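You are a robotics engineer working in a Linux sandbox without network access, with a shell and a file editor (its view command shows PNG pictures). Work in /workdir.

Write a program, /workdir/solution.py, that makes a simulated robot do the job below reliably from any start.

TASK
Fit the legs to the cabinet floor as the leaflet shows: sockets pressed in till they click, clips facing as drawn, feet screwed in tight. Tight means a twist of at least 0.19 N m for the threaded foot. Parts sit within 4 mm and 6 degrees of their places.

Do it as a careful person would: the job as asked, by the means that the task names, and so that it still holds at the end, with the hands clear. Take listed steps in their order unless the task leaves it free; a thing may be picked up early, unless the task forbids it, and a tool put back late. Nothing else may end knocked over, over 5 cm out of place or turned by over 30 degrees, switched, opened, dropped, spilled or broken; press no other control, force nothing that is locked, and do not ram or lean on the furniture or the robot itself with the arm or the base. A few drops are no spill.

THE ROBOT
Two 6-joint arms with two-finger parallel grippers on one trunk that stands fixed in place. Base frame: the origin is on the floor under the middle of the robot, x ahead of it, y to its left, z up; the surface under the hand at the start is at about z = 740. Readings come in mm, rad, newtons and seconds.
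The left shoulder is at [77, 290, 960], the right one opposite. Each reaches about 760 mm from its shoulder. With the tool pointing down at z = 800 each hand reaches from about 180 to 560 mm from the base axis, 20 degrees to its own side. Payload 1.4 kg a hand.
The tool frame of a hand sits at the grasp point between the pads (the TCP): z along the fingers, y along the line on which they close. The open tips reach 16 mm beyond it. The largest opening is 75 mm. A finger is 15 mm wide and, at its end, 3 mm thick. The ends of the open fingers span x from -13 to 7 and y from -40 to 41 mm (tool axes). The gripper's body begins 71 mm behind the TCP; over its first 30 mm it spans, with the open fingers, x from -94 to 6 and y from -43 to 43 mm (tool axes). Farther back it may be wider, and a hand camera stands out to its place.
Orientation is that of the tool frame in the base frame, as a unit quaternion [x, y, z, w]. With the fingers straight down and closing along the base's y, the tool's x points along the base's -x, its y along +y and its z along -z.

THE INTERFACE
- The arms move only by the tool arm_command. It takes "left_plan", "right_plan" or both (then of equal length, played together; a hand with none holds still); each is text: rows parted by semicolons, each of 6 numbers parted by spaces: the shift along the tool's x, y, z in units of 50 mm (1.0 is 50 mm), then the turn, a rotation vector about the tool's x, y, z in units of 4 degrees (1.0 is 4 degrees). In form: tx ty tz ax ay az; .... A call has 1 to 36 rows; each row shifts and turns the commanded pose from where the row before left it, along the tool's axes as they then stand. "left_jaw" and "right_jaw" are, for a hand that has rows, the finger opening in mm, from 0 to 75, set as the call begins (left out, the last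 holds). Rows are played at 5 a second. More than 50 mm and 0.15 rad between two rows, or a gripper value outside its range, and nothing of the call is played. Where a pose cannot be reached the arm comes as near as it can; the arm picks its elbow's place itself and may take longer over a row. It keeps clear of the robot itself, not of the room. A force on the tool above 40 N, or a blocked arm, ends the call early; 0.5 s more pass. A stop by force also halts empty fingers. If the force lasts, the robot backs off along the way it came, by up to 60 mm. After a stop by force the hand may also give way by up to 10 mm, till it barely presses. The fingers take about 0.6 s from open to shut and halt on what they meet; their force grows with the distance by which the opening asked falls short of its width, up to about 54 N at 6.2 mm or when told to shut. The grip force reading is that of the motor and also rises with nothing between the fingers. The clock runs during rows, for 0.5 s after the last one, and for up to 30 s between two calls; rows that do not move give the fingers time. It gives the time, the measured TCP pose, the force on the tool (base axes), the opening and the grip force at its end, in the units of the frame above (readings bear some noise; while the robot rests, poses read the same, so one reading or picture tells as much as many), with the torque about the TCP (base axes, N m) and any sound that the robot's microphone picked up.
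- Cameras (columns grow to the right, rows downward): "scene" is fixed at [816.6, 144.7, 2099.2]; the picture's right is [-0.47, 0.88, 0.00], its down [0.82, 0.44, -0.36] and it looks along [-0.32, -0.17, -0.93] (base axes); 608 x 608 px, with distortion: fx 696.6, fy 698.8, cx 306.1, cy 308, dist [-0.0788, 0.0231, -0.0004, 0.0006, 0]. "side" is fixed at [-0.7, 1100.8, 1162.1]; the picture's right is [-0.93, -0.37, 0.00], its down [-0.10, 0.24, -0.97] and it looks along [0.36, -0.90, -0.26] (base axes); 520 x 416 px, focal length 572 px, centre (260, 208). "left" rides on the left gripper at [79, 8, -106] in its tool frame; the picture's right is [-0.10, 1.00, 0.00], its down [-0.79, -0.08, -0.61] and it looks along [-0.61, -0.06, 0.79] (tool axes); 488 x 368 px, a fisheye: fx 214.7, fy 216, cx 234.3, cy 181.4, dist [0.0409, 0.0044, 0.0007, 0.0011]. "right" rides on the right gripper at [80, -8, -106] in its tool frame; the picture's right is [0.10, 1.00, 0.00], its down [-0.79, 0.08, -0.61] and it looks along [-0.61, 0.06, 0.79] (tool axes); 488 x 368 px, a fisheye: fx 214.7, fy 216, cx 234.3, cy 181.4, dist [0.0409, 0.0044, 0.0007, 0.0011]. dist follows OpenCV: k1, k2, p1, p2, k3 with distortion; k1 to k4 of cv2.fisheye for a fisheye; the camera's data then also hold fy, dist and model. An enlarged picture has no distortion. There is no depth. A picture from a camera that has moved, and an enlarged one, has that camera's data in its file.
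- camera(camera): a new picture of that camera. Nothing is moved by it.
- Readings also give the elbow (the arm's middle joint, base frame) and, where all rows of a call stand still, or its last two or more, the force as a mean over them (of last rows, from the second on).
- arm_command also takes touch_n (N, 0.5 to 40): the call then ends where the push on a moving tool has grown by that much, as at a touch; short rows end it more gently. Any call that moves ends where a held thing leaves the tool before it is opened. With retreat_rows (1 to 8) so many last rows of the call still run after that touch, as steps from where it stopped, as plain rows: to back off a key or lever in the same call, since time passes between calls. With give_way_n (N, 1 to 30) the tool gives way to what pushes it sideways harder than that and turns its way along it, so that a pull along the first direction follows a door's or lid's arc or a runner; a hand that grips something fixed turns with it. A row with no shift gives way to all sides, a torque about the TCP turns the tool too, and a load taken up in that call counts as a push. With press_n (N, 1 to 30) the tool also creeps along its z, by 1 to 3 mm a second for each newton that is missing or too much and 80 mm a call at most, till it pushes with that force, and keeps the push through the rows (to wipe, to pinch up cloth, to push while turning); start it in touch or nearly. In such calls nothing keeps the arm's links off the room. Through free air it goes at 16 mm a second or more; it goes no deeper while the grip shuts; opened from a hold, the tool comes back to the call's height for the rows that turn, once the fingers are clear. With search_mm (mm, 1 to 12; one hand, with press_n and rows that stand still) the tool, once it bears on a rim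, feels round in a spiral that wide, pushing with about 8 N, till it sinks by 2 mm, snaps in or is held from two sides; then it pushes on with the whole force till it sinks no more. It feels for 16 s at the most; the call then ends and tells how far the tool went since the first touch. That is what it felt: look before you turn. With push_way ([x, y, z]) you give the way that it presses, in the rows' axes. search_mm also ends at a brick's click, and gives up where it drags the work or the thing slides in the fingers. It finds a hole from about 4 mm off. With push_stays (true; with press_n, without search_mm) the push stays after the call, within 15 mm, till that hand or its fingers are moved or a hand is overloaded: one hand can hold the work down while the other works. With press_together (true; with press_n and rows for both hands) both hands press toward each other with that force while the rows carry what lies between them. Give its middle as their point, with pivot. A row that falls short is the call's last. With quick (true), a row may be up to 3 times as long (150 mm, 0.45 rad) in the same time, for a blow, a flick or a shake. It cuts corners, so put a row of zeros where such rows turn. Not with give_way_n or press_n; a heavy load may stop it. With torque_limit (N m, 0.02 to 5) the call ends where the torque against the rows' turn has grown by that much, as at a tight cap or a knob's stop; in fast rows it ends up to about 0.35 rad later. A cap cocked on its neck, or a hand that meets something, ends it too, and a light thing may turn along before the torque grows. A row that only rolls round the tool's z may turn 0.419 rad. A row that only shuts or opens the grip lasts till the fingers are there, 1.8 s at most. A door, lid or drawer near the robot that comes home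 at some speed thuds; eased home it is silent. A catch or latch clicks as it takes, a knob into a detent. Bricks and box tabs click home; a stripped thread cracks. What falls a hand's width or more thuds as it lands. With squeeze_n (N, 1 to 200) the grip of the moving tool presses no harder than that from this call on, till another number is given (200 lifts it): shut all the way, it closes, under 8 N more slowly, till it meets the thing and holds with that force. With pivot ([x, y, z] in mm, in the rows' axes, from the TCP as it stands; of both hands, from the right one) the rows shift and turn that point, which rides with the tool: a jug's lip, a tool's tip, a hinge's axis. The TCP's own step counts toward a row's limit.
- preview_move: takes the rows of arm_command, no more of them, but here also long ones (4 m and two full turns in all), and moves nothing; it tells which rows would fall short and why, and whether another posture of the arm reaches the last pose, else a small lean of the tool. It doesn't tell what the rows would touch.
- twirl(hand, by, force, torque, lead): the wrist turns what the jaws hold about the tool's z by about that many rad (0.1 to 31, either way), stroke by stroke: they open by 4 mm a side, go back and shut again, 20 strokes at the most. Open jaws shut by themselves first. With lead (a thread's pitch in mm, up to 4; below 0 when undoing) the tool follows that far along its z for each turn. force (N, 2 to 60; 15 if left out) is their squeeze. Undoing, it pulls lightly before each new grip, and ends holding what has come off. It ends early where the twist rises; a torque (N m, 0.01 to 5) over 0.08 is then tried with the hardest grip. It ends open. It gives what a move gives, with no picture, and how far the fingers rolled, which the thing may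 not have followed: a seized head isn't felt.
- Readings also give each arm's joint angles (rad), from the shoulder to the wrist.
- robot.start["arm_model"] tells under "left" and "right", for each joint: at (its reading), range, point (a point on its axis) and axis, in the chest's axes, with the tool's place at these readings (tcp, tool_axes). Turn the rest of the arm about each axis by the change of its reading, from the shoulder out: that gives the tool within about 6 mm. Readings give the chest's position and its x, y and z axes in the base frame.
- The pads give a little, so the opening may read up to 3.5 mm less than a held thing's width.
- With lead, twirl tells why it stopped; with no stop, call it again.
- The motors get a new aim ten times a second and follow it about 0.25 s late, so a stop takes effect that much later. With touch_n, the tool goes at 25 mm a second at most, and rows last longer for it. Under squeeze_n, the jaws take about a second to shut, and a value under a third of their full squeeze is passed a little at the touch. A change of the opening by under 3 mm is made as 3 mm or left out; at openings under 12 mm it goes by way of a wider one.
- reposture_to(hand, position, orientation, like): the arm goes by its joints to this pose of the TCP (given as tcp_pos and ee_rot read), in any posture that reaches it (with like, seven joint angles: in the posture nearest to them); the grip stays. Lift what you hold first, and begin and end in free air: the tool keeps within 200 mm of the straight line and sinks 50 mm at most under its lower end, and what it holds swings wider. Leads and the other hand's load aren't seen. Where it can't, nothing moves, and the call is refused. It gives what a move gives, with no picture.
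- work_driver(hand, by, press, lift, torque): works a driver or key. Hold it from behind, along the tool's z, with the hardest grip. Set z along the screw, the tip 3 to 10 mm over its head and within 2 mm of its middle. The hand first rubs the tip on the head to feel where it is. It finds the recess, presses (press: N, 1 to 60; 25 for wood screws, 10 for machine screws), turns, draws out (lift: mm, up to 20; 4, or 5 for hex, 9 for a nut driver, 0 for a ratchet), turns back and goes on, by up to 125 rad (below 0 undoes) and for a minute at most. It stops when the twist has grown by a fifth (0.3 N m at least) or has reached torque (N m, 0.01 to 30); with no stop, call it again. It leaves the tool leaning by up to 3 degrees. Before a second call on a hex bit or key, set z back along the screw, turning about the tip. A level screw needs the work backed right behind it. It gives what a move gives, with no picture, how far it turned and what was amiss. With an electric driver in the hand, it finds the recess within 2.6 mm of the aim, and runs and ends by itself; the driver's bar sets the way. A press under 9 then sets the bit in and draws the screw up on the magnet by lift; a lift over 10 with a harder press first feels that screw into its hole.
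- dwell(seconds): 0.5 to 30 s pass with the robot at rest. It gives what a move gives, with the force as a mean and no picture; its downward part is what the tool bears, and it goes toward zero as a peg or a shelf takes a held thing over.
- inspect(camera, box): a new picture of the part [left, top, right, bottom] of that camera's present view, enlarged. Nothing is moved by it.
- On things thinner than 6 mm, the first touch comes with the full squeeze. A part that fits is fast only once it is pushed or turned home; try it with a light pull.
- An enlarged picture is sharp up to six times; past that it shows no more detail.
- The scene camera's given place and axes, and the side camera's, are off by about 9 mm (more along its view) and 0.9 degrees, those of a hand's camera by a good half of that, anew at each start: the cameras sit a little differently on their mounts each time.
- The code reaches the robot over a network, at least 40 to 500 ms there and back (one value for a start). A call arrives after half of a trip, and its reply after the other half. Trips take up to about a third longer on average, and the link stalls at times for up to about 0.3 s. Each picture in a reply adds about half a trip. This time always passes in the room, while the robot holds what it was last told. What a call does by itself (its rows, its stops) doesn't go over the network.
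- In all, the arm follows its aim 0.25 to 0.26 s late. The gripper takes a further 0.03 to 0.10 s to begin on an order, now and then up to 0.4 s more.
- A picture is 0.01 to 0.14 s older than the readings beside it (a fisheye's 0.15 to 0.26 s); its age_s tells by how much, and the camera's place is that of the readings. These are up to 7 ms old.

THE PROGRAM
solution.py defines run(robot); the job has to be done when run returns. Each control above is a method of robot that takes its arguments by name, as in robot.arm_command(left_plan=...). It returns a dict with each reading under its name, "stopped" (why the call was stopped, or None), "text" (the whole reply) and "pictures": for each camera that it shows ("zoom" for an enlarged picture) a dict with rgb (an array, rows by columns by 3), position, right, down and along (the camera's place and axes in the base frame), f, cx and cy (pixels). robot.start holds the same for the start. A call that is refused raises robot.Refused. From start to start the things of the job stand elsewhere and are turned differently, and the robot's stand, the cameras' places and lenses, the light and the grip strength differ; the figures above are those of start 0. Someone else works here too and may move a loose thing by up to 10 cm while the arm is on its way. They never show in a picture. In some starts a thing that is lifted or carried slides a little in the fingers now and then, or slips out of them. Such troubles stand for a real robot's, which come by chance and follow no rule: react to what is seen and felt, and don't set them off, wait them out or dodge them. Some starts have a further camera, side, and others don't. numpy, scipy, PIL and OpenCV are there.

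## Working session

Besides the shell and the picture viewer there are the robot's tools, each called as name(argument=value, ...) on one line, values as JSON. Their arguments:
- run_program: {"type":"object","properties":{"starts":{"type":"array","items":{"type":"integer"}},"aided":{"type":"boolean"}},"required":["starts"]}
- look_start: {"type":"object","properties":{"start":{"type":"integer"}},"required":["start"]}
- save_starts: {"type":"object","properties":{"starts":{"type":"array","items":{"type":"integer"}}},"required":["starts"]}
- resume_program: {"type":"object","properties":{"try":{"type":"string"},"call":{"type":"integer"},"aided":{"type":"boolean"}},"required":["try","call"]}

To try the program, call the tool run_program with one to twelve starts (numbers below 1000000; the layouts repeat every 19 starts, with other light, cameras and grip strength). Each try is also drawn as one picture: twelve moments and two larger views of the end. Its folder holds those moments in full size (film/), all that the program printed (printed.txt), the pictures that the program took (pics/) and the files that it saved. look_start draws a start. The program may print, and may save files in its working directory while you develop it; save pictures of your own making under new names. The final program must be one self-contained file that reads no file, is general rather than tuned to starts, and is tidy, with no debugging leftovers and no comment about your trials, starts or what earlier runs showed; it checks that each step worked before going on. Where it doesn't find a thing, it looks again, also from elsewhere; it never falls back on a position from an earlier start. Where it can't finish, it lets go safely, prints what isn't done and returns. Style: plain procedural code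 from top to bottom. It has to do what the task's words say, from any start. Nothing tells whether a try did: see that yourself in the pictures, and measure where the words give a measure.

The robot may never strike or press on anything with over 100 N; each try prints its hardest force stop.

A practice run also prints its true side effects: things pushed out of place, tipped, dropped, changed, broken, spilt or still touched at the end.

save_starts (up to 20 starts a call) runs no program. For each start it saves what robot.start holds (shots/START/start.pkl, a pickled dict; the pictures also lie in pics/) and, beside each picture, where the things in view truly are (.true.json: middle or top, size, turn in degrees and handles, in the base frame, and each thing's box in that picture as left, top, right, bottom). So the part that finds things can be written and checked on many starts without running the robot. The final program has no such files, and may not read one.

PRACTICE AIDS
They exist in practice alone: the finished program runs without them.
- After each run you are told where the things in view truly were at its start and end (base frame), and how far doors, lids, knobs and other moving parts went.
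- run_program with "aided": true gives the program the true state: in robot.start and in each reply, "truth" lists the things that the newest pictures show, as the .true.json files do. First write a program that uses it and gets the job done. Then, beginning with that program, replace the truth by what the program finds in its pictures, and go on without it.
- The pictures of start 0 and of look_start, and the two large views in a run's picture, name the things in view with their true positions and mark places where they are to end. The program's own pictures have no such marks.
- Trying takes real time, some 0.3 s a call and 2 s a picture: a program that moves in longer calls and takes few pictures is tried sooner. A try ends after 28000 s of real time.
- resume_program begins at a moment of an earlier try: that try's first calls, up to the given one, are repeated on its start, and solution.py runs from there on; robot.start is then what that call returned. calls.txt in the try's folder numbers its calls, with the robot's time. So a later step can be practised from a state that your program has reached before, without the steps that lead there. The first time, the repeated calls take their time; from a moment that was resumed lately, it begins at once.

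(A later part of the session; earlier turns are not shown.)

```bash
cd /workdir; cat src/o_clips.py; cat exp.py; cat an39.py
```

```text
# A clip's plate outweighs its ring, so it tips over the rim that it rests on, unless the ring's ends bear on the tube.
RIM, OUTWARD = 20.3, 3.0

def look_at(arm, parts, point, way):
    """A picture that shows a point clear of the fingers and of other legs, from low down on about this side of it."""
    swing, slope, far, heading, pitch = (v.ravel() for v in np.meshgrid(
        np.radians(np.arange(-45, 46, 15)), [0.6, 0.9, 1.3], [170, 220], np.arange(-180, 180, 20), [-20, 0, 20, 40]))
    poses = pointing([0, 0, 0], heading, pitch)
    eye = point + far[:, None] * unit(UP + slope[:, None] * (turn(np.multiply.outer(swing, UP)) @ way))
    poses[:, :3, 3] = eye - moved(poses, arm["mount"][:3, 3])
    sight = unit(moved(np.linalg.inv(poses @ arm["mount"]), point))
    hand = unit(moved(np.linalg.inv(arm["mount"]), np.vstack(jaw_pieces(75))))
    good = np.flatnonzero((sight[:, 2] > 0.8) & (np.abs(sight[:, 1]) < 0.5) & ((sight @ hand.T).max(1) < 0.965))
    Q = joints_for(arm, poses[good])
    cost = (3 * np.abs(swing) + far / 100 - 2 * slope)[good] + 0.5 * np.linalg.norm(Q - arm["q"], axis=1)
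    reached = leeway(arm["chain"], Q) > 0.08
    check(reached.any(), "a pose is out of reach")
    Q = Q[reached][np.argsort(cost[reached])[:400]]
    travel(arm, parts, Q[np.minimum(room_for(arm, Q, hand_skin(75), obstacles(arm, parts)), 18).argmax()], 3, 75)
    return look(arm, parts)

def clip_pose(goal, x):
    """A clip's pose on its leg, from its shift outward, aside and up, its roll and tip over the rim, and its turn."""
    return goal @ frame(turn(x[5] * UP)) @ frame(turn([x[3], x[4], 0]), [RIM, x[1], x[2]]) @ frame(p=[x[0] - RIM, 0, 0])

def place_by_socket(zoom, socket):
    """Corrects the place of an enlarged picture by the outline of a seated socket in it."""
    orange = cv2.dilate((tints(zoom)[..., 1] > 0).astype(np.uint8), np.ones((13, 13)))
    tube = paint(zoom, [drum(17, HEIGHT["socket"] - 5, 125), drum(29, 120, 134)], socket["T"], 3)
    x, matched, seen, _ = fit_edges([dict(zoom, hidden=zoom["hidden"] | orange | tube)], lambda eye: outline(SHAPES["socket"][1:], eye, DARK, 1.0),
                                    lambda x: frame(p=x) @ socket["T"], [1.5] * 3, sharpened(zoom), None, 0.5)
    log("  socket", x, matched, seen)  #DEV
    if matched > 0.7 * seen + 10:
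        zoom["T"] = frame(p=-x) @ zoom["T"]

def measure_clip(arm, parts, clip):
    """Finds how a clip lies on its leg, from beside its plate."""
    goal, hole = clip["goal"], clip["hole"]
    socket = next(p for p in parts if p["kind"] == "socket" and p.get("hole") == hole)
    leg = [drum(16.5, goal[2, 3] + HEIGHT["clip"], MOUTH["clip"]) + [*hole, 0]]
    over = [p for p in parts if p["kind"] in ("clip", "foot") and p.get("hole") and p["T"][2, 3] > goal[2, 3] + 10]
    edges, doubt = part_edges("clip", 1.0), [3, 2, 0.6, 0.03, 0.5, 3]
    turns = np.radians(np.arange(-180, 180, 6))
    for swing in (0, 0, 0.7, -0.7, 2, -2):
        side = unit(clip["T"][:3, 1] * [1, 1, 0])
        side = turn(swing * UP) @ side * np.copysign(1, -side[:2] @ hole)
        view = look_at(arm, parts, moved(clip["T"], [15, 0, 7]), side)
        zoom = close_up(arm, view, np.vstack([moved(goal, drum(42, 0, 14)), *hulls([socket])]))
        place_by_socket(zoom, socket)
        view, zoom = (dict(v, hidden=v["hidden"] | paint(v, leg, grow=2)) for v in hiding([view, zoom], over))
        cover = np.array([colour_at(view, "clip", goal @ frame(turn(a * UP))).sum() for a in turns])
        peaks = np.flatnonzero((cover >= np.roll(cover, 1)) & (cover > np.roll(cover, -1)))
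        fits = []
        for a in (clip.get("lie", np.zeros(6))[5], *turns[peaks[np.argsort(-cover[peaks])[:3]]]):
            for out, tip in ((OUTWARD, 0.04), (-1, 0.22)):
                x = fit_edges([view], edges, lambda x: clip_pose(goal, x), doubt, (6, 4, 3, 2), [out, 0, 0, 0, tip, a], 0.5)[0]
                fits.append(fit_edges([zoom], edges, lambda x: clip_pose(goal, x), doubt, sharpened(zoom)[1:], x, 0.7))
        x, matched, seen, _ = max(fits, key=lambda fit: fit[1] ** 1.5 / (fit[2] + 20))
        x[5] = (x[5] + np.pi) % (2 * np.pi) - np.pi
        log("  CLIP", zoom["n"], show(x), matched, seen, moved(np.linalg.inv(clip_pose(goal, x)), view["T"][:3, 3]).round())  #DEV
        fit_edges([zoom], edges, lambda x: clip_pose(goal, x), doubt, (2,), x, 0.7); KEPT[-1]["fit"] = zoom.get("fit")  #DEV
        if matched > 0.35 * seen + 10 and np.abs(x[:3]).max() < 6:
            clip.update(lie=x, T=clip_pose(goal, x))
            if matched > 0.5 * seen + 15 and abs(side @ clip["T"][:3, 0]) < 0.75:
                return
    check(False, "a clip isn't seen on its leg")

def sits_well(lie, degrees):
    return np.linalg.norm(lie[3:]) < np.radians(degrees) and np.linalg.norm(lie[:2]) < 3.2

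def list_rubs():
    """The tool's poses in a clip's frame in which the shut fingertips just touch the face of its plate, and their costs."""
    side, lean, spin, y = (v.ravel() for v in np.meshgrid(
        np.radians(np.arange(-90, 91, 15)), np.arange(10, 56, 7.5), np.arange(0, 360, 20), [0, -8, 8, -15, 15]))
    tools = frame(turn(np.radians(lean)[:, None] * np.column_stack([-np.sin(side), np.cos(side), 0 * side]))) @ pointing([0, 0, 0], spin)
    fingers = np.vstack(finger_pieces(0))
    fingers = fingers[fingers[:, 2] > -20]
    first = moved(tools, fingers)[..., 0].argmin(1)
    tools[:, :3, 3] = np.column_stack([0 * y + 36, y, 0 * y + 9]) - (tools[:, :3, :3] @ fingers[first, :, None])[..., 0]
    good = (fingers[first, 2] > 0) & (tools[:, 0, 0] < 0.35)
    return tools[good], ((lean / 25) ** 2 + (y / 5) ** 2)[good]

RUBS, RUB_COSTS = list_rubs()

def plan_rub(arms, parts, clip):
    """The arm, its pose at a clip's plate and the turns through which to rub the clip, as far toward its goal as one rub can."""
    yaw, aim = clip["lie"][5], clip.get("aim", 0)
    turns = np.linspace(yaw, aim, int(abs(yaw - aim) / 0.17) + 2)
    poses = clip["goal"] @ frame(turn(np.multiply.outer(turns, UP)))
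    best = (np.inf,)
    for arm in arms:
        solids = obstacles(arm, parts, [clip])
        cost, alive = RUB_COSTS.copy(), np.arange(len(RUBS))
        for hand, used in clip.get("rubs", ()):
            cost += 1.5 * (hand == arm["hand"]) * (np.abs(RUBS - used)[:, :3, :3].max((1, 2)) < 0.4)
        spare, room = np.full((2, len(RUBS)), np.inf)
        for i, pose in enumerate(poses):
            Q = joints_for(arm, pose @ frame(p=[(-2, 0, 0), (9, 0, -6), (9, 0, 25)]) @ RUBS[alive, None])
            spare[alive] = np.minimum(spare[alive], leeway(arm["chain"], Q).min(1))
            Q, alive = Q[spare[alive] > 0.04], alive[spare[alive] > 0.04]
            for k in range(3):
                if len(alive):
                    room[alive] = np.minimum(room[alive], room_for(arm, Q[:, k], hand_skin(0), solids))
                    Q, alive = Q[room[alive] > 3], alive[room[alive] > 3]
            if not len(alive):
                break
            total = cost[alive] + 300 / (room[alive] ** 2 + 5) + 0.25 / spare[alive] + (i < len(poses) - 1) * (12 + 4 * (len(poses) - i))
            if total.min() < best[0] and (i > 1 or i == len(poses) - 1):
                best = (total.min(), arm, RUBS[alive[total.argmin()]], poses[:i + 1])
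    log("  plan %.1f" % best[0])  #DEV
    return best[1:]

def rub(arms, parts, clip, arm, tool, poses):
    """Pushes a clip's plate inward with the shut fingertips, lifts it level and draws it round by friction, and eases off."""
    at = lambda pose, out, up: pose @ frame(p=[out, 0, up]) @ tool
    over, rise = DEV.get("over", 2.0), DEV.get("rise", 1.5) + 17 * np.clip(clip["lie"][4], 0, 0.28)
    log("RUB", clip["hole"], clip["goal"][2, 3], arm["hand"], len(poses), "x", tool[:3, 0], "z", tool[:3, 2], "y %.0f" % tool[1, 3], "over %.1f rise %.1f" % (over, rise))  #DEV
    park(arms, parts, arm)
    clip.setdefault("rubs", []).append((arm["hand"], tool))
    travel(arm, parts, joints_for(arm, at(poses[0], 9, 25)), 2, 0)
    straight(arm, at(poses[0], 11, -rise), step=12, wait=2)
    look(arm, parts)
    settle(arm, at(poses[0], 6, -rise), -poses[0][:3, 0], within=1.5, tries=3)
    go(arm, [*line(arm, at(poses[0], 1.5, -rise)), joints_for(arm, at(poses[0], -0.9 - over, 0), arm["way"])], step=1.5, wait=2)
    rep(arm, "lifted %s" % gap(poses[0], true_pose(arm) @ np.linalg.inv(tool))[:3].round(1))  #DEV
    leg_state(clip["hole"], "lifted")  #DEV
    if np.linalg.norm(gap(poses[0], poses[-1])) > 0.03:
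        go(arm, joints_for(arm, at(poses[1:], -0.9 - over, 0), arm["way"]), step=5, wait=2)
        rep(arm, "drawn %s" % gap(poses[-1], true_pose(arm) @ np.linalg.inv(tool))[:3].round(1))  #DEV
        leg_state(clip["hole"], "drawn")  #DEV
    straight(arm, at(poses[-1], 4, 1), step=0.8)
    straight(arm, at(poses[-1], 9, 25), step=12)
    leg_state(clip["hole"], "left")  #DEV
    clip.update(T=poses[-1], lie=gap(clip["goal"], poses[-1]))

def rock_leg(arms, parts, hole, way):
    """Leans a leg this way by its foot and lets it right itself, which leaves its clips' rings as far this way as they go."""
    arm, poses = plan_strokes(arms, parts, hole)
    pose = poses[np.abs(poses[:, :3, 1] @ way).argmax()]
    log("ROCK", hole, arm["hand"])  #DEV
    come_to_foot(arms, arm, parts, pose)
    grip_foot(arm)
    go(arm, joints_for(arm, np.array([leaning(hole, way, by) @ pose for by in (5, 5, 5, 1.5)])), step=4, wait=2)
    leg_state(hole, "rocked")  #DEV
    stay(arm, 2, 75)
    straight(arm, raised(true_pose(arm), 40), step=20)
    leg_state(hole, "righted")  #DEV

def set_clips(arms, parts, hole):
    """Brings a leg's clips, which screwing drags round and tips, level and to face as drawn."""
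    clips = sorted((p for p in parts if p["kind"] == "clip" and p.get("hole") == hole), key=lambda p: p["goal"][2, 3])
    lower, upper = clips[0], clips[-1]
    arm = arms[int(hole[1] < 0)]
    for clip in clips:
        clip["rounds"] = clip.get("rounds", 0) + 1
    for _ in range(8 * len(clips)):
        park(arms, parts, arm)
        follow_floor(arms, parts)
        for clip in clips[::-1]:
            measure_clip(arm, parts, clip)
        leg_state(hole, "seen")  #DEV
        upper["tries"] = upper.get("tries", 0) + 1
        degrees = min(4.2 + 0.15 * upper["tries"] / len(clips), 5.5)
        if all(sits_well(clip["lie"], degrees) for clip in clips):
            for clip in clips:
                clip["set"] = True
            return
        # The upper clip's weight levels the lower one, and turning the lower one upsets the upper, unless that is far round.
        clip = upper if abs(upper["lie"][5]) > 0.35 or sits_well(lower["lie"] * [1, 1, 1, 0, 0, 1], degrees) else lower
        if clip.pop("turned", False) and 0.05 < abs(clip["lie"][5]) < 0.2:
            clip["aim"] = np.clip(clip.get("aim", 0) - 0.35 * clip["lie"][5], -0.06, 0.06)
        upper["turned"], spun = False, upper.pop("spun", False)
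        plan = plan_turn(arms, parts, clip)
        if plan and (plan[-1] or spun or clip is not upper):
            turn_clip(arms, parts, clip, *plan)
        else:
            spin_leg(arms, parts, hole, upper["lie"][5] if clip is upper else -0.6)
            upper["spun"] = True
    check(False, "a clip doesn't stay as drawn")
def true_yaw(hole):
    r=DEV['robot'];r.camera(camera='scene')
    near=[t for t in r.truth if 'clip' in t['name'] and np.hypot(*(np.array(t['centre'])-DEV['centre'])[:2]-hole)<30]
    t=max(near,key=lambda t:t['centre'][2]);return np.radians(t['yaw']-90),t['tilt']
def rub_poses():
    out=[];finger=skin(finger_pieces(0),1.5)
    for az,lean,spin in itertools.product(range(-100,101,20),range(10,56,5),range(0,360,15)):
        tool=frame(turn(np.radians(lean)*np.cross(UP,[np.cos(np.radians(az)),np.sin(np.radians(az)),0])))@pointing([0,0,0],spin,0);P=moved(tool,finger)
        tool=frame(p=[0,0,-P[:,2].min()+4])@tool;P=moved(tool,finger);low=P[:,2]<14
        if finger[low,2].min()<-10: continue
        c=P[low][P[low,0].argmin()]
        if c[2]<7: tool=frame(p=[0,0,8-c[2]])@tool
        for y in(0,-7,7,-14,14): out.append((frame(p=[36-c[0],y-c[1],0])@tool,(lean/25)**2+(y/5)**2))
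    return np.array([o[0] for o in out]),np.array([o[1] for o in out])
def best_rub(arms,parts,clip,C):
    G,cost=rub_poses();best=(np.inf,)
    for b in arms:
        S=obstacles(b,parts,[clip])
        Q=joints_for(b,(C@frame(p=[(-2,0,0),(9,0,-6),(9,0,25)]))[None]@G[:,None]);sp=leeway(b['chain'],Q).min(1)
        k=np.flatnonzero(sp>0.05)
        if not len(k): continue
        room=room_for(b,Q[k].reshape(-1,6),hand_skin(0),S).reshape(-1,3).min(1)
        c=np.where(room>3.5,cost[k]+300/(room**2+5)+0.25/sp[k],np.inf);i=c.argmin()
        best=min(best,(c[i],b,G[k[i]],room[i]),key=lambda v:v[0])
    return best
def work(arms,parts,done=None):
    for hole in (HOLES[2],HOLES[3],HOLES[0]):
        clip=max((p for p in parts if p['kind']=='clip' and p['hole']==hole),key=lambda p:p['goal'][2,3])
        arm=None
        for over,rise in ((1.5,6),(3,6),(0.5,6),(3,9),(5,6)):
            a,tilt=true_yaw(hole);C=frame(turn(a*UP),clip['goal'][:3,3]);clip['T']=C
            if arm is None:
                best=best_rub(arms,parts,clip,C)
                if len(best)==1: log('no pose',hole);break
                _,arm,g,room=best;log('POSE',hole,arm['hand'],g[:3].round(2).tolist(),room)
                park(arms,parts,arm);stay(arm,1,0,squeeze_n=20) if arm['aim'] is not None else play(arm,[arm['q']],jaw=0,wait=3,squeeze_n=20)
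                stay(arm,3)
                travel(arm,parts,joints_for(arm,C@frame(p=[9,0,25])@g),3)
            at=lambda x,z: C@frame(p=[x,0,z])@g
            log('TRY',hole,over,rise);leg_state(hole,'before')
            straight(arm,at(12,2-rise),step=8,wait=2);look(arm,parts)
            settle(arm,at(6,2-rise),-C[:3,0],within=1.5,tries=2)
            go(arm,[*line(arm,at(2.0,2-rise)),joints_for(arm,at(-0.9-over,2),arm['way'])],step=1.5,wait=3)
            rep(arm,'rubbed %s'%gap(C,true_pose(arm)@np.linalg.inv(g))[:3].round(1));leg_state(hole,'rubbed')
            v=take(arm);close_up(arm,v,moved(C,drum(42,0,14)))
            straight(arm,at(5,2),step=0.8,wait=2);leg_state(hole,'left')
        if arm: straight(arm,at(12,30),step=10)
from dev import *
import sys
for s,n in ((47,857),(53,1004),(58,905),(60,1098),(65,794),(69,1128),(73,1072)):
    arms,parts=load_ck('041_start%d'%s,n)[:2]
    WORLD.update(pickle.load(open('runs/041_start%d/w%d.pkl'%(s,n),'rb')))
    out=[]
    for clip in [p for p in parts if p['kind']=='clip']:
        for yaw in(0.05,-0.7,-1.6):
            if clip['hole']==HOLES[2] and yaw<-1: continue
            clip['lie']=np.array([0,0,0,0,0.24,yaw]);t=time.time();log=lambda *a:out.append(a[0][7:])
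            p=plan_rub(arms,parts,clip)
            out[-1]+='%s%d'%(p[0]['hand'][0],len(p[2])) if p else '-'
        out.append('|')
    print(s,OFF[s%19],' '.join(out),'%.1fs'%(time.time()-t),flush=True)
print(len(RUBS),[(p['hole'],p['goal'][2,3]) for p in parts if p['kind']=='clip'])
```

```bash
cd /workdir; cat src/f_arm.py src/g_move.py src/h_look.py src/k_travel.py
```

```text
ROW = np.r_[[50.0] * 3, [np.radians(4)] * 3]
STIFFNESS = np.array([80.0, 80.0, 80.0, 10.0, 10.0, 10.0])
# How far friction keeps each joint behind its aim, going up and going down, and how much more for each N m that it bears.
LAG = np.array([[7.5, 6.5, 14, 10, 10, 10], [5.5, 6.5, 17, 16, 10, 9]]) / 1000
LOADED_LAG = np.array([0, 0.0018, 0, 0, 0, 0])
# What may part the true hand from its readings: the stand's place, each joint's zero, sag and play, the camera's seat.
DOUBTS = np.r_[25, 25, 4, 0.002, 0.002, 0.015, [0.04] * 6, 0, 0.002, 0.002, 0.006, 0.006, 0, [0.003] * 6, 1, 1, 1.5, [0.007] * 3]

def make_arm(robot, hand, stand):
    chain = read_chain(robot.start, hand)
    mount = np.linalg.inv(chain["tool"]) @ view_of(robot.start["pictures"][hand])["T"]
    return {"robot": robot, "hand": hand, "side": 1 if hand == "left" else -1, "chain": chain, "stand": stand,
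            "given mount": mount, "mount": mount, "errors": np.zeros(len(DOUBTS)), "sights": [], "rest": np.eye(4),
            "q": chain["at"].copy(), "goal": None, "aim": None, "way": np.zeros(6), "lag": LAG.copy(),
            "jaw": 75.0, "width": 75.0, "held": None, "grip": np.eye(4), "clicked": False}

def order(arm, control, **settings):
    """Calls one of the robot's controls and keeps this arm's readings."""
    reply = getattr(arm["robot"], control)(**settings)
    hand, chain = arm["hand"], arm["chain"]
    q = np.array(reply[hand + "_joint angles"])[chain["used"]]
    T, J = forward(chain, q)
    miss = np.r_[reply[hand + "_tcp_pos"] - T[:3, 3], turn_of(Rot.from_quat(reply[hand + "_ee_rot"]).as_matrix() @ T[:3, :3].T)]
    weight = np.r_[[20.0] * 3, [1500.0] * 3]
    arm["q"] = q + np.linalg.lstsq(np.vstack([J * weight[:, None], 2000 * np.eye(6)]), np.r_[miss * weight, np.zeros(6)], rcond=None)[0]
    arm["width"] = reply[hand + "_gripper_width"]
    arm["clicked"] |= "snap" in reply["text"]
    arm["reply"] = reply  #DEV
    return reply

def weight_torques(chain, q):
    """About each joint, the torque of the arm's own weight, roughly, in N m."""
    T, axes, points = skeleton(chain, q)
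    lumps = np.concatenate([points[..., 2:, :], moved(T, [[-35, 0, -90]])], -2)
    borne = np.array([1.2, 0.7, 0.3, 0.3, 0.7]) * (np.arange(2, 7) > np.arange(6)[:, None])
    lever = borne @ lumps - borne.sum(1)[:, None] * points
    return 9.8e-3 * np.sum(np.cross(UP, lever) * axes, -1)

def bend(arm, q, way):
    e = arm["errors"]
    return e[6:12] + e[12:18] * weight_torques(arm["chain"], q) + e[18:24] * way

def true_pose(arm, q=None, way=None):
    """Where the tool truly is in the floor's frame, by default at the last readings."""
    q, way = (arm["q"], arm["way"]) if q is None else (q, 0 if way is None else way)
    e = arm["errors"]
    T = skeleton(arm["chain"], q + bend(arm, q, way))[0]
    return arm["stand"] @ nudge(e[:6]) @ T @ nudge(e[24:]) @ arm["rest"]

def joints_for(arm, T, way=0):
    """The joint readings at which the tool truly has the pose T."""
    e = arm["errors"]
    bent = inverse(arm["chain"], np.linalg.inv(arm["stand"] @ nudge(e[:6])) @ T @ np.linalg.inv(nudge(e[24:]) @ arm["rest"]))
    return bent - bend(arm, bent - e[6:12], way)

def learn_errors(arm):
    """Fits the arm's errors to all the poses that its camera has given."""
    q, way, seen, weight = (np.array(v) for v in zip(*arm["sights"]))
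    torques = weight_torques(arm["chain"], q)
    arm["rest"] = np.eye(4)
    for _ in range(3):
        e = arm["errors"]
        T, J = forward(arm["chain"], q + bend(arm, q, way))
        shifts = np.broadcast_to(np.eye(3), (len(q), 3, 3))
        stand = np.block([[shifts, np.cross(T[:, None, :3, 3], shifts)], [0 * shifts, shifts]])
        stand[:, :3, 3:] = np.swapaxes(np.cross(shifts, T[:, None, :3, 3]), 1, 2)
        A = np.concatenate([stand, J, J * torques[:, None], J * way[:, None]], 2)
        back = np.swapaxes(T[:, :3, :3], 1, 2)
        A = np.concatenate([np.concatenate([back @ A[:, :3], back @ A[:, 3:]], 1), np.broadcast_to(np.eye(6), J.shape)], 2)
        A = weight @ A * DOUBTS
        miss = (weight @ gap(true_pose(arm, q, way), seen)[..., None])[..., 0]
        z = e / np.maximum(DOUBTS, 1e-9)
        d = np.zeros(len(z))
        trust = np.ones(len(q))
        for _ in range(3):
            W = A * trust[:, None, None]
            d = np.linalg.solve(np.einsum("nij,nik->jk", W, A) + np.eye(len(z)), np.einsum("nij,ni->j", W, miss) - z)
            trust = 1 / (1 + np.sum((miss - A @ d) ** 2, 1) / 12)
        arm["errors"] = e + d * DOUBTS
    miss = gap(true_pose(arm, q[-1], way[-1]), seen[-1])
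    W = weight[-1].T @ weight[-1] * trust[-1] ** 0.5
    arm["rest"] = nudge(np.linalg.solve(W + np.diag(1 / np.r_[[0.9] * 3, [0.003] * 3] ** 2), W @ miss))

def as_plan(rows):
    return "; ".join(" ".join("%.6f" % v for v in row / ROW) for row in rows)

def anchor(arm):
    """Makes the commanded pose known again, where the arm stands, after a call that has left it somewhere else."""
    if arm["aim"] is None:
        chain = arm["chain"]
        q = np.clip(arm["q"], chain["range"][:, 0] + 0.01, chain["range"][:, 1] - 0.01)
        T = skeleton(chain, q)[0]
        like = np.zeros(7)
        like[chain["used"]] = q
        try:
            order(arm, "reposture_to", hand=arm["hand"], position=T[:3, 3].tolist(),
                  orientation=Rot.from_matrix(T[:3, :3]).as_quat().tolist(), like=like.tolist())
        except arm["robot"].Refused as why:
            print("The arm goes on from where it stands:", why)
            log("REFUSED", why)  #DEV
        arm["aim"] = arm["goal"] = q

def spaced(arm, Q, step):
    """Joint angles on straight ways through Q, with the tool going about `step` mm at most between two."""
    out = []
    for a, b in zip(Q, Q[1:]):
        T = skeleton(arm["chain"], np.linspace(a, b, 9))[0]
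        d = gap(T[:-1], T[1:])
        length = 8 * max(np.linalg.norm(d[:, :3], axis=1).max(), 310 * np.linalg.norm(d[:, 3:], axis=1).max())
        out.extend(np.linspace(a, b, int(length / step) + 2)[1:])
    return np.array(out)

def play(arm, Q, step=36, wait=0, jaw=None, push=(0, 0, 0), twist=(0, 0, 0), **settings):
    """Moves through the joint angles Q, leading each joint by its friction and by its share of a push and a twist."""
    anchor(arm)
    chain, hand = arm["chain"], arm["hand"]
    path = spaced(arm, [arm["goal"], *Q], step)
    aims, way = [], arm["way"]
    for a, b, torques in zip([arm["goal"], *path], path, weight_torques(chain, path)):
        way = np.where(np.abs(b - a) > 0.0008, np.sign(b - a), way)
        aims.append(b + way * (np.where(way > 0, *arm["lag"]) + LOADED_LAG * np.abs(torques)))
    load = np.r_[np.asarray(push) @ arm["stand"][:3, :3] / 1000, np.asarray(twist) @ arm["stand"][:3, :3]]
    aims = np.array(aims) + load @ forward(chain, path)[1] / STIFFNESS
    aims = np.clip(aims, chain["range"][:, 0] + 0.004, chain["range"][:, 1] - 0.004)
    aims = np.vstack([arm["aim"], spaced(arm, [arm["aim"], *aims], 44), np.repeat(aims[-1:], wait, 0)])
    poses = skeleton(chain, aims)[0]
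    rows = gap(poses[:-1], poses[1:])
    if jaw is not None:
        arm["jaw"] = settings[hand + "_jaw"] = float(jaw)
    for first in range(0, len(rows), 36):
        reply = order(arm, "arm_command", **{hand + "_plan": as_plan(rows[first:first + 36])}, **settings)
        if reply["stopped"] or "out of reach" in reply["text"]:
            arm["aim"] = None
            log("STOP", reply["stopped"], notes(reply))  #DEV
            return reply
    arm["goal"], arm["aim"], arm["way"] = path[-1], aims[-1], way
    return reply

def stay(arm, rows=1, jaw=None, **settings):
    """Holds the commanded pose, while the fingers or a push do their work."""
    if jaw is not None:
        arm["jaw"] = settings[arm["hand"] + "_jaw"] = float(jaw)
    return order(arm, "arm_command", **{arm["hand"] + "_plan": as_plan(np.zeros((rows, 6)))}, **settings)

def line(arm, B):
    """Joint angles that take the tool straight to the pose B from where it is meant to be."""
    anchor(arm)
    A = true_pose(arm, arm["goal"], arm["way"])
    onward = joints_for(arm, B, arm["way"]) - arm["goal"]
    d = gap(A, B)
    t = np.linspace(0, 1, int(max(np.linalg.norm(d[:3]) / 15, np.linalg.norm(d[3:]) / 0.08)) + 2)[1:, None]
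    return joints_for(arm, A @ nudge(t * d), np.where(np.abs(onward) > 0.004, np.sign(onward), arm["way"]))

def settle(arm, T, then=-UP, point=(0, 0, 0), within=1.0, tries=4):
    """Brings the tool to T with every joint coming the way that it goes on in; gives how far `point` is off sideways."""
    q = joints_for(arm, T)
    onward = joints_for(arm, frame(p=10 * then) @ T) - q
    way = np.where(np.abs(onward) > 0.001, np.sign(onward), np.where(arm["way"] < 0, -1, 1))
    q = joints_for(arm, T, way)
    back = q - way * np.maximum(np.abs(onward), 0.012)
    for _ in range(tries):
        play(arm, [back, back, *np.linspace(back, q, 4)[1:]], wait=4)
        short = (q - arm["q"]) * way
        if np.abs(short).max() > 0.016:
            arm["aim"] = None
        else:
            arm["lag"][(way < 0).astype(int), np.arange(6)] += 0.5 * np.clip(short, -0.008, 0.008)
            arm["lag"] = np.clip(arm["lag"], LAG - 0.006, LAG + 0.009)
        off = moved(true_pose(arm), point) - moved(T, point)
        off = np.linalg.norm(off - then * (off @ then))
        log("  settle %.1f" % off, (short * 1e3).round())  #DEV
        if off < within:
            break
    return off

def take(arm, box=None):
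    """A picture of the hand's camera, or an enlarged part of it, placed in the floor's frame by the arm's errors."""
    robot, hand = arm["robot"], arm["hand"]
    if box is None:
        view = view_of(robot.camera(camera=hand)["pictures"][hand])
    else:
        view = view_of(robot.inspect(camera=hand, box=[int(v) for v in box])["pictures"]["zoom"])
    arm["q"] = inverse(arm["chain"], view["T"] @ np.linalg.inv(arm["given mount"]))
    view["T"] = true_pose(arm) @ arm["mount"]
    keep(view)  #DEV
    return view

def look(arm, parts):
    """Takes a picture, finds the hand's true pose from it and learns the arm's errors. Gives the picture."""
    view = take(arm)
    first = len(arm["sights"]) < 1
    if arm["held"]:
        arm["held"]["T"] = true_pose(arm) @ arm["grip"]
    hand = paint(view, jaw_pieces(arm["width"]) + PALM, true_pose(arm), 4)
    shelf = lambda grow: paint(view, [SHELF], arm["stand"] @ nudge(arm["errors"][:6]), grow)
    view["hidden"] = hand | shelf(8) | paint(view, hulls(parts), grow=4)
    holes, about = open_holes(parts), np.linalg.inv(arm["mount"])
    if len(arm["sights"]) < 3:
        matched, seen, H = locate(view, holes, np.r_[[25 if first else 10] * 3, [0.07] * 3], 0.2 if first else 0.08, about)
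    else:
        matched, seen, H = locate(view, holes, np.r_[[4] * 3, [0.015] * 3], 0, about)
    before = true_pose(arm)  #DEV
    if matched > max(40, 0.45 * seen):
        spread = np.linalg.inv(H + np.diag(np.r_[[1e-4] * 3, [10] * 3])) + np.diag(np.r_[[0.6] * 3, [0.002] * 3] ** 2)
        arm["sights"].append((arm["q"], arm["way"], view["T"] @ about, np.linalg.cholesky(np.linalg.inv(spread)).T))
        learn_errors(arm)
    log("  look %d/%d" % (matched, seen), show(gap(before, view["T"] @ about)), show(gap(before, true_pose(arm))))  #DEV
    view["T"] = true_pose(arm) @ arm["mount"]
    view["hidden"] = hand | shelf(5)
    if arm["held"]:
        arm["held"]["T"] = true_pose(arm) @ arm["grip"]
    return view

def close_up(arm, view, points):
    """An enlarged picture of the part of a view that shows these points."""
    uv = project(view, points)
    at, half = (uv.min(0) + uv.max(0)) / 2, max(np.ptp(uv, axis=0).max() / 2 + 8, 41)
    size = np.array(view["rgb"].shape[1::-1])
    half = min(half, size.min() / 2 - 1)
    at = np.clip(at, half, size - half)
    zoom = take(arm, [*(at - half), *(at + half)])
    zoom["hidden"] = paint(zoom, jaw_pieces(arm["width"]) + PALM, true_pose(arm), int(zoom["f"][0] / 100))
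    return zoom

def seat_camera(arm):
    """Finds where the camera truly sits on the hand, from the fingertips against the white floor."""
    view = take(arm, (154, 101, 314, 261))
    view["T"] = arm["given mount"]
    def tips(eye):
        P, way, layer = outline(finger_pieces(arm["width"]), eye, DARK, 0.4)
        return P[P[:, 2] > -8], way[P[:, 2] > -8], layer[P[:, 2] > -8]
    fits = [fit_edges([view], tips, nudge, np.r_[5, 5, 5, [0.002] * 3], (25, 16, 10, 6, 3, 2), [x, y, 0, 0, 0, 0])
            for x in (-5, 0, 5) for y in (-5, 0, 5)]
    x, matched, seen, _ = max(fits, key=lambda fit: fit[1])
    log("  seat", show(x), matched, seen)  #DEV
    if matched < 0.6 * seen or not seen:
        return False
    mount = np.linalg.inv(nudge(x)) @ arm["given mount"]
    arm["sights"] = [(q, way, T @ arm["mount"] @ np.linalg.inv(mount), weight) for q, way, T, weight in arm["sights"]]
    arm["mount"] = mount
    if arm["sights"]:
        learn_errors(arm)
    return True

PARKED = np.array([-1.38, 0.25, 1.4, 1.4, 1.57, 0.0])

def check(ok, trouble):
    if not ok:
        raise RuntimeError(trouble)

def go(arm, Q, **settings):
    """Plays a move, and checks that it ran to its end and that what the hand held is still in it."""
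    reply = play(arm, Q, **settings)
    if arm["held"] and arm["width"] < arm["held width"] - 5:
        arm["held"]["held"], arm["held"] = False, None
        check(False, "a part slipped out of the fingers")
    check(arm["aim"] is not None, "a move was stopped")
    return reply

def straight(arm, T, **settings):
    """Goes straight to the pose T. Gives how far the tool stays above it."""
    Q = line(arm, T)
    check(leeway(arm["chain"], Q).min() > -0.02, "a pose is out of reach")
    go(arm, Q, **settings)
    return true_pose(arm)[2, 3] - T[2, 3]

def travel(arm, parts, q, wait=2, jaw=None):
    path = find_path(arm, q, carried(arm, jaw), obstacles(arm, parts))
    check(path is not None, "there is no clear way for the arm")
    go(arm, path, wait=wait, jaw=jaw)

def within_reach(arm, T):
    """Joint angles for the pose T, or for that pose tipped outward or drawn in as little as it takes."""
    inward = unit((moved(arm["stand"], arm["chain"]["point"][0]) - T[:3, 3]) * [1, 1, 0])
    tries = sorted((tip + back / 120, tip, back) for tip in np.arange(0, 0.9, 0.07) for back in (0, 30, 60, 100, 150))
    Q = joints_for(arm, np.array([frame(turn(tip * np.cross(UP, inward)) @ T[:3, :3], T[:3, 3] + back * inward) for _, tip, back in tries]))
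    return Q[np.minimum(leeway(arm["chain"], Q), 0.1).argmax()]

def park(arms, parts, busy=None):
    for arm in arms:
        if arm is not busy and np.abs(arm["q"] - PARKED).max() > 0.2:
            travel(arm, parts, PARKED, 2)
            arm["aim"] = None

def relieve(arm):
    """Takes the push off the tool."""
    anchor(arm)
    go(arm, [arm["goal"]], wait=1)

def let_go(arm, rise):
    """Opens the fingers where they stand and draws the hand straight up."""
    relieve(arm)
    if arm["held"]:
        arm["held"].update(T=arm["held"].get("goal", true_pose(arm) @ arm["grip"]), held=False)
    arm["held"] = None
    stay(arm, 3, opening_for(arm["width"]))
    straight(arm, raised(true_pose(arm), rise), step=20, wait=2)
```

```bash
cd /workdir; cat src/j_plan.py src/n_screw.py
```

```text
def skin(pieces, step):
    """Points about `step` apart on convex pieces."""
    mix = np.array([(i, j, 12 - i - j) for i in range(13) for j in range(13 - i)]) / 12
    P = np.vstack(pieces + [(mix @ V[ConvexHull(V).simplices]).reshape(-1, 3) for V in pieces])
    return P[np.unique(np.floor(P / step), axis=0, return_index=True)[1]]

BULK = dict(SHAPES, clip=[drum(20.6, 0, 14)] + SHAPES["clip"][-2:])
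BULK_FACES = {kind: [faces(V) for V in pieces] for kind, pieces in BULK.items()}
PART_SKIN = {kind: skin(pieces, 12) for kind, pieces in BULK.items()}
JAW_SKIN = np.vstack([skin(jaw_pieces(0)[2:3], 7), skin(jaw_pieces(0)[3::2], 16)])
PALM_SKIN = skin(PALM + CAMERA, 22)
# The tops count as 8 mm lower than they are, as fingertips may come closer to them than to other things.
BENCH = [(faces(V), V) for V in [block(-260, 480, -900, 460, 600, TABLE_Z - 8), block(*BOARD, 700, BOARD_Z - 8)] + FIXTURES]
FLOOR = [(faces(V), V) for V in [block(-FLOOR_X, FLOOR_X, -FLOOR_Y, FLOOR_Y, 700, FLOOR_Z - 8)]]
# The robot's shelf, column and shoulders, with the room that it keeps round them.
TRUNK = [(faces(V), V) for V in [block(-80, 171, -441, 441, 750, 861), drum(66, 850, 1700, 12)]
         + [drum(62, 850, 1015, 12) + [60, y, 0] for y in (-300, 300)]]
FAR = 30.0

def hand_skin(opening):
    jaw = JAW_SKIN + [0, opening / 2, 0]
    return np.vstack([jaw, jaw * [1, -1, 1], PALM_SKIN])

def placed(solids, T):
    return [(F @ np.linalg.inv(T), moved(T, V)) for F, V in solids]

def solids_of(parts):
    return [s for p in parts for s in placed(zip(BULK_FACES[p["kind"]], BULK[p["kind"]]), p["T"])]

def obstacles(arm, parts, ignored=()):
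    return FLOOR + placed(BENCH, WORLD["bench"]) + placed(TRUNK, arm["stand"] @ nudge(arm["errors"][:6])) + solids_of(
        p for p in parts if not p.get("held") and not any(p is other for other in ignored))

def clearance(P, solids, far=FAR):
    """How far each set of points stays from the solids, up to far."""
    gaps = np.full(len(P), far)
    low, high = P.min(1) - far, P.max(1) + far
    for F, V in solids:
        a, b = V.min(0), V.max(0)
        sets = np.flatnonzero(((low < b) & (high > a)).all(1))
        if len(sets):
            near = P[sets]
            i, j = np.nonzero(((near > a - far) & (near < b + far)).all(2))
            np.minimum.at(gaps, sets[i], (near[i, j] @ F[:, :3].T + F[:, 3]).max(1))
    return gaps

def room_for(arm, q, points, solids):
    """The clearance of the arm at these joint angles, with these points in its tool's frame."""
    T = true_pose(arm, q)
    _, _, joints = skeleton(arm["chain"], q + bend(arm, q, 0))
    links = np.concatenate([joints[:, 3:5], np.array([[0.3, 0.7], [0.6, 0.4]]) @ joints[:, 2:4]], 1)
    links = moved(arm["stand"] @ nudge(arm["errors"][:6]), links)
    return np.minimum(clearance(moved(T, points).astype(np.float32), solids), clearance(links, solids, FAR + 45) - 45)

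def pointing(p, heading=0.0, pitch=0.0):
    """A tool pose at p whose fingers lean by pitch from straight down toward the heading, both in degrees."""
    heading, pitch = np.broadcast_arrays(np.radians(heading), np.radians(pitch))
    return frame(turn(np.multiply.outer(heading, UP)) @ np.diag([-1.0, 1, -1]) @ turn(np.multiply.outer(pitch, [0, -1, 0])), p)

def list_grips(kind):
    """The tool's poses in a part's frame by which it can be held, each with its width and a cost."""
    holds = {"socket": [(35, 0, 41, 0), (12.7, 6, 56, 6), (4, 6, 34, 6)], "tube": [(77, 0, 32, 0), (82, 4, 32, 2), (55, 4, 32, 1), (28, 4, 32, 6)],
             "foot": [(39, 0, 55.4, 0), (38, 8, 55.4, 1), (12, 4, 22, 3)], "clip": [(9, 10, 41.2, 0)]}[kind]
    spins = [s + half for s in (-28, -14, 0, 14, 28) for half in (0, 180)] if kind == "clip" else [0]
    grips = [(pointing([0, 0, height], spin, pitch) @ frame(p=[0, 0, -back]), width, cost + np.sin(np.radians(spin)) ** 2 * 4)
             for height, back, width, cost in holds for spin in spins for pitch in np.r_[-170:-70:10, -70:71:5, 80:181:10]]
    if kind == "clip":
        grips += [(frame(turn([np.pi / 2, 0, 0])) @ pointing([25, 7, 0], 0, pitch) @ frame(p=[0, 0, -6]), 14, 6)
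                  for pitch in range(0, 360, 15)]
    own = solids_of([{"kind": kind, "T": np.eye(4)}])
    return [g for g in grips if clearance(moved(g[0], hand_skin(g[1] + 3))[None], own)[0] > 0.4]

GRIPS = {kind: list_grips(kind) for kind in SHAPES}

def opening_for(width):
    """How far to open for a grip of this width; at a foot's stem, far enough to pass its disc."""
    return min(width + 17, 75.0) if width > 25 else 68.0

def above_ground(T, points):
    P = moved(T, points)
    return (P[..., 2] - ground(P[..., 0], P[..., 1])).min(-1)

def options(arm, kind, T, solids, rise, grips=None):
    """For each grip, the cost and the pose of the best way to have the hand at a part in pose T, and up to `rise` above."""
    grips = grips or GRIPS[kind]
    spins = frame(turn(np.multiply.outer(np.radians([0] if kind == "clip" else np.arange(0, 360, 12)), UP)))
    tools = T @ spins @ np.array([g[0] for g in grips])[:, None]
    cost = np.full(tools.shape[:2], np.inf)
    index = np.nonzero(tools[..., 2, 2] < -0.17)
    poses = tools[index]
    if len(poses):
        q = joints_for(arm, raised(poses[:, None], np.array([0, 0.4 * rise, rise])))
        spare = leeway(arm["chain"], q).min(1)
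        widths = np.array([g[1] for g in grips])[index[0]]
        own = solids_of([{"kind": kind, "T": T}])
        room = np.zeros(len(poses))
        for width in set(widths):
            points = hand_skin(opening_for(width))
            k = np.flatnonzero((spare > 0.07) & (widths == width))
            k = k[above_ground(poses[k], np.vstack([points, hand_skin(width)[:2 * len(JAW_SKIN)]])) > 1.5]
            for step in range(3):
                here = np.minimum(room_for(arm, q[k, step], points, solids), 12 + 3 * step) if len(k) else 0
                if len(k) and step:
                    here *= clearance(moved(raised(poses[k], 14.0 * step), points), own) > 1.5
                room[k] = np.minimum(room[k], here) if step else here
                k = k[room[k] > 2.5]
        tilt = np.degrees(np.arccos(-poses[:, 2, 2].clip(-1, 1)))
        cost[index] = np.where(room > 2.5, 300 / (room ** 2 + 1) + (tilt / 22) ** 2 + 30 * poses[:, 2, 1] ** 2
                               + 0.25 / np.maximum(spare, 0.05) + 0.15 * q[:, 0, 5] ** 2, np.inf)
    best = cost.argmin(1)
    rows = np.arange(len(grips))
    return cost[rows, best] + [g[2] / 2 for g in grips], tools[rows, best]

# By rising effort: how a part may be let go on the floor to be taken anew, each with the rest that it then falls into.
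LETTINGS = {"socket": [[(0, 0)], [(45, 45), (106, 106), (180, 180)]], "tube": [[(0, 0)], [(180, 180), (90, 90)]],
            "foot": [[(0, 0)], [(62, 62), (82, 62), (180, 180)]], "clip": [[(0, 0)], [(90, 90)]]}

def stations(kind, parts, lettings):
    """Poses on the middle of the floor in which a part can be let go, each with the pose in which it comes to rest."""
    pairs = np.array([[resting(kind, (0, tilt), heading, x, y) for tilt in tilts] for tilts in lettings
                      for x, y in ((-75, -60), (-75, 0), (-75, 60), (0, -70), (0, 0), (0, 70))
                      for heading in (np.arange(0, 6.2, np.pi / 6) if kind == "clip" or tilts[1] % 180 else [0.0])])
    return pairs[clearance(moved(pairs[:, 0], PART_SKIN[kind]), solids_of(parts)) > 20]

def first_move(arms, parts, candidates, ends):
    """The cheapest of: an arm, a part, the hand's pose at it and a grip, with that grip's cost in ends added."""
    moves = [(np.inf,)]
    for arm, end in zip(arms, ends):
        usable = np.flatnonzero(np.isfinite(end))
        for part in candidates if len(usable) else ():
            grips = [GRIPS[part["kind"]][i] for i in usable]
            cost, tools = options(arm, part["kind"], part["T"], obstacles(arm, parts, [part]), 55, grips)
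            cost += end[usable] + 8 * part.get("failures", 0)
            i = cost.argmin()
            moves.append((cost[i], arm, part, tools[i], usable[i]))
    return min(moves, key=lambda move: move[0])

def plan_move(arms, parts, candidates, goal, rise, leg):
    """The next move that brings one of the candidates toward the goal: (arm, part, hand's pose, grip, station or None)."""
    kind = candidates[0]["kind"]
    finish = [options(arm, kind, goal, obstacles(arm, parts, leg), rise)[0] + 4 * (arm["side"] * goal[1, 3] < 0) for arm in arms]
    for cost in finish:
        cost[[g[2] > 5 for g in GRIPS[kind]]] = np.inf
    move = first_move(arms, parts, candidates, finish)
    best = move + (None,)
    for effort, enough in ((1, 22), (2, 45)):
        pairs = stations(kind, parts, sum(LETTINGS[kind][:effort], [])) if best[0] > enough else []
        if len(pairs):
            poses, index = np.unique(pairs.reshape(-1, 4, 4), axis=0, return_inverse=True)
            table = np.array([[options(arm, kind, T, solids, 45)[0] for T in poses] for arm in arms for solids in [obstacles(arm, parts)]])
            put, take = (table[:, i] for i in index.reshape(-1, 2).T)
            # A tube that is laid down may roll away.
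            put = put + (8 + 60 * (kind == "tube") * (np.abs(pairs[:, 0, 2, 2]) < 0.5) + 15 * np.ptp(pairs[..., 2, 2], axis=1))[:, None]
            ends = np.array(finish)
            for _ in range(3):
                onward = put + (take + ends[:, None]).min((0, 2))[:, None]
                ends = np.minimum(ends, onward.min(1))
            move = first_move(arms, parts, candidates, onward.min(1))
            if move[0] < best[0]:
                best = move + (pairs[onward[[arm is move[1] for arm in arms].index(True), :, move[4]].argmin()],)
    log("  plan %.1f" % best[0])  #DEV
    return best[1:] if np.isfinite(best[0]) else None

def carried(arm, opening=None):
    """Points on the hand and on what it holds."""
    points = hand_skin(max(arm["width"], opening or 0))
    return np.vstack([points, moved(arm["grip"], PART_SKIN[arm["held"]["kind"]])]) if arm["held"] else points

def find_path(arm, goal, points, solids):
    """Joint angles that lead to those of the goal with room to spare, or None."""
    chain, start = arm["chain"], arm["q"]
    ends = np.array([start, goal])
    at_ends = room_for(arm, ends, points, solids)
    def ways_up(q):
        T = true_pose(arm, q)
        inward = unit((moved(arm["stand"], chain["point"][0]) - T[:3, 3]) * [1, 1, 0])
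        Q = joints_for(arm, np.array([frame(turn(tip * np.cross(UP, inward)) @ T[:3, :3], T[:3, 3] + up * UP + back * inward)
                                      for up in (25, 50, 80, 110, 150, 200) for tip in (0, 0.3, 0.6, -0.3) for back in (0, 50, -50)]
                                     + [raised(drawn_back(T, back), up) for back in (30, 60, 100) for up in (0, 30, 70)]))
        Q = Q[leeway(chain, Q) > 0.04]
        return [q, *Q[room_for(arm, Q, points, solids) > 12]] if len(Q) else [q]
    def length(a, b):
        return np.linalg.norm((a - b) * [4, 4, 3, 2, 2, 0.7])
    def free(a, b, margin):
        Q = np.vstack([a, spaced(arm, [a, b], 12)])
        away = np.linalg.norm(true_pose(arm, Q)[:, None, :3, 3] - true_pose(arm, ends)[:, :3, 3], axis=-1)
        return np.all(room_for(arm, Q, points, solids) > np.minimum(margin, (at_ends - 2 + 0.004 * margin * away).min(1)))
    ups, downs = ways_up(start), ways_up(goal)
    pairs = sorted((length(start, a) + length(a, b) + length(b, goal), i, j) for i, a in enumerate(ups) for j, b in enumerate(downs))
    for margin in (22, 11, 4):
        up_free, down_free, tried = {}, {}, 0
        for _, i, j in pairs:
            if i not in up_free:
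                up_free[i] = free(start, ups[i], margin)
            if up_free[i] and j not in down_free:
                down_free[j] = free(downs[j], goal, margin)
            if up_free[i] and down_free[j] and tried < 400:
                tried += 1
                if free(ups[i], downs[j], margin):
                    return [ups[i]] * 2 * (i > 0) + [downs[j]] * 2 * (j > 0) + [goal]
    return None

GRIP_Z = 888.0
RUN_DOWN = 1150.0

def leaning(hole, way, by):
    """The move that leans a leg by so many degrees this way, about its root."""
    root = frame(p=[*hole, SEAT["tube"] + 11])
    return root @ frame(turn(np.radians(by) * np.cross(UP, way))) @ np.linalg.inv(root)

def plan_strokes(arms, parts, hole):
    """The arm, and the hand's poses in 10 degree steps, for the best clockwise stroke on a foot."""
    best = (-np.inf, None, None)
    headings = np.arange(180, -181, -10)
    for arm in arms:
        solids = obstacles(arm, parts, [p for p in parts if p.get("hole") == hole and p["kind"] in ("tube", "foot")])
        for pitch in range(0, 46, 5):
            poses = pointing([*hole, GRIP_Z], headings, pitch)
            Q = joints_for(arm, raised(poses[:, None], np.array([-6, 40])))
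            ok = (leeway(arm["chain"], Q).min(1) > 0.12) & (room_for(arm, Q[:, 0], hand_skin(75), solids) > 7)
            first = 0
            for i in range(len(ok)):
                if not ok[i]:
                    first = i + 1
                elif i > first and np.abs(Q[i, 0] - Q[i - 1, 0]).max() > 0.6:
                    first = i
                merit = min(i - first, 16) - pitch / 4 - 0.2 * abs(Q[(first + i) // 2, 0, 5]) + (arm["side"] * hole[1] > 0) * 3
                if 4 <= i - first <= 16 and merit > best[0]:
                    best = (merit, arm, poses[first:i + 1])
    check(best[1], "no hand can turn a foot")
    return best[1:]

def twist_on(arm, reply):
    """The twist that the fingers bear about their own length."""
    return -float(np.array(reply[arm["hand"] + "_torque"]) @ skeleton(arm["chain"], arm["q"])[0][:3, 2])

def grip_foot(arm):
    stay(arm, 1, 0, squeeze_n=200)
    check(abs(arm["width"] - 55) < 4, "a foot isn't rightly between the fingers")

def tighten(arm, parts, poses, hole):
    """Twists a seated foot tight. Its tube would spin along, so it is pressed down and leant against its socket's wall."""
    shoulder = moved(arm["stand"], arm["chain"]["point"][0])[:2] - hole
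    push = -min(36, 13000 / (np.linalg.norm(shoulder) - 20)) * UP
    openings = [-p["goal"][:3, 0] for p in parts if p.get("hole") == hole and p["kind"] == "clip"]
    way = unit(sum(openings) if openings else np.r_[shoulder, 0])
    lean, twists = 5.0, []
    for _ in range(4):
        go(arm, [joints_for(arm, poses[0])], step=44, wait=2)
        grip_foot(arm)
        Q = joints_for(arm, leaning(hole, way, lean) @ poses)
        play(arm, Q[:1], step=10, push=push)
        rep(arm, "lean")  #DEV
        if arm["aim"] is not None:
            twists.append(twist_on(arm, play(arm, Q[1:], step=25, push=push)))
            rep(arm, " tight %.1f %.0f %.2f" % (lean, -push[2], twists[-1]))  #DEV
            leg_state(hole, "twisted")  #DEV
        if arm["aim"] is None:
            push *= 0.88
        else:
            lean += 0.6 * (twists[-1] < 0.34)
            go(arm, [joints_for(arm, poses[-1])], step=15, push=0.6 * push)
        relieve(arm)
        stay(arm, 1, 75)
        if len(twists) > 1 and min(twists[-2:]) > 0.3:
            break
    return twists

def come_to_foot(arms, arm, parts, pose):
    park(arms, parts, arm)
    travel(arm, parts, joints_for(arm, raised(pose, 40)), 3, 75)
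    look(arm, parts)
    settle(arm, raised(pose, 34), within=2)
    check(straight(arm, pose, step=10, wait=2) < 6, "the fingers met something beside a foot")

def screw(arms, parts, foot):
    """Runs a foot down in strokes and tightens it."""
    hole = foot["hole"]
    arm, poses = plan_strokes(arms, parts, hole)
    log("strokes", hole, arm["hand"], len(poses), "pitch %.0f" % np.degrees(np.arccos(min(1, -poses[0][2, 2]))))  #DEV
    come_to_foot(arms, arm, parts, poses[0])
    Q = joints_for(arm, poses)
    at = 0
    while foot.setdefault("turned", 0) < RUN_DOWN:
        go(arm, Q[at::-1], step=44, wait=1)
        at = min(len(Q) - 1, int((RUN_DOWN - foot["turned"]) / 10) + 1)
        grip_foot(arm)
        reply = go(arm, Q[[0, *range(at + 1)]], step=44, wait=1, push=-18 * UP)
        foot["turned"] += 10 * at
        rep(arm, "turn %.2f" % twist_on(arm, reply))  #DEV
        leg_state(hole, "turn")  #DEV
        relieve(arm)
        stay(arm, 1, 75)
    first = len(Q) // 2 - 2
    go(arm, Q[np.linspace(at, first, abs(at - first) + 1).astype(int)], step=44)
    tighten(arm, parts, poses[first:first + 5], hole)
    straight(arm, raised(true_pose(arm), 40), step=20, wait=2)
    foot["T"] = raised(foot["T"], -13)
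    foot["tight"] = True
    leg_state(hole, "tight")  #DEV

def spin_leg(arms, parts, hole, by):
    """Spins a leg in its socket by so many rad clockwise, holding its foot too lightly to undo it. A tipped clip goes along."""
    arm, poses = plan_strokes(arms, parts, hole)
    log("SPIN", hole, arm["hand"], len(poses), "%.0f" % np.degrees(by))  #DEV
    poses = poses if by > 0 else poses[::-1]
    come_to_foot(arms, arm, parts, poses[0])
    Q = joints_for(arm, poses)
    at, left = 0, max(round(abs(np.degrees(by)) / 10), 2)
    while left:
        go(arm, Q[at::-1], step=44, wait=1)
        at = min(left, len(Q) - 1)
        left -= at
        stay(arm, 1, 0, squeeze_n=2.5)
        stay(arm, 2)
        rep(arm, "light grip")  #DEV
        go(arm, Q[:at + 1], step=30, wait=1)
        stay(arm, 1, 75)
        leg_state(hole, "spun")  #DEV
    straight(arm, raised(true_pose(arm), 40), step=20, wait=2)
```

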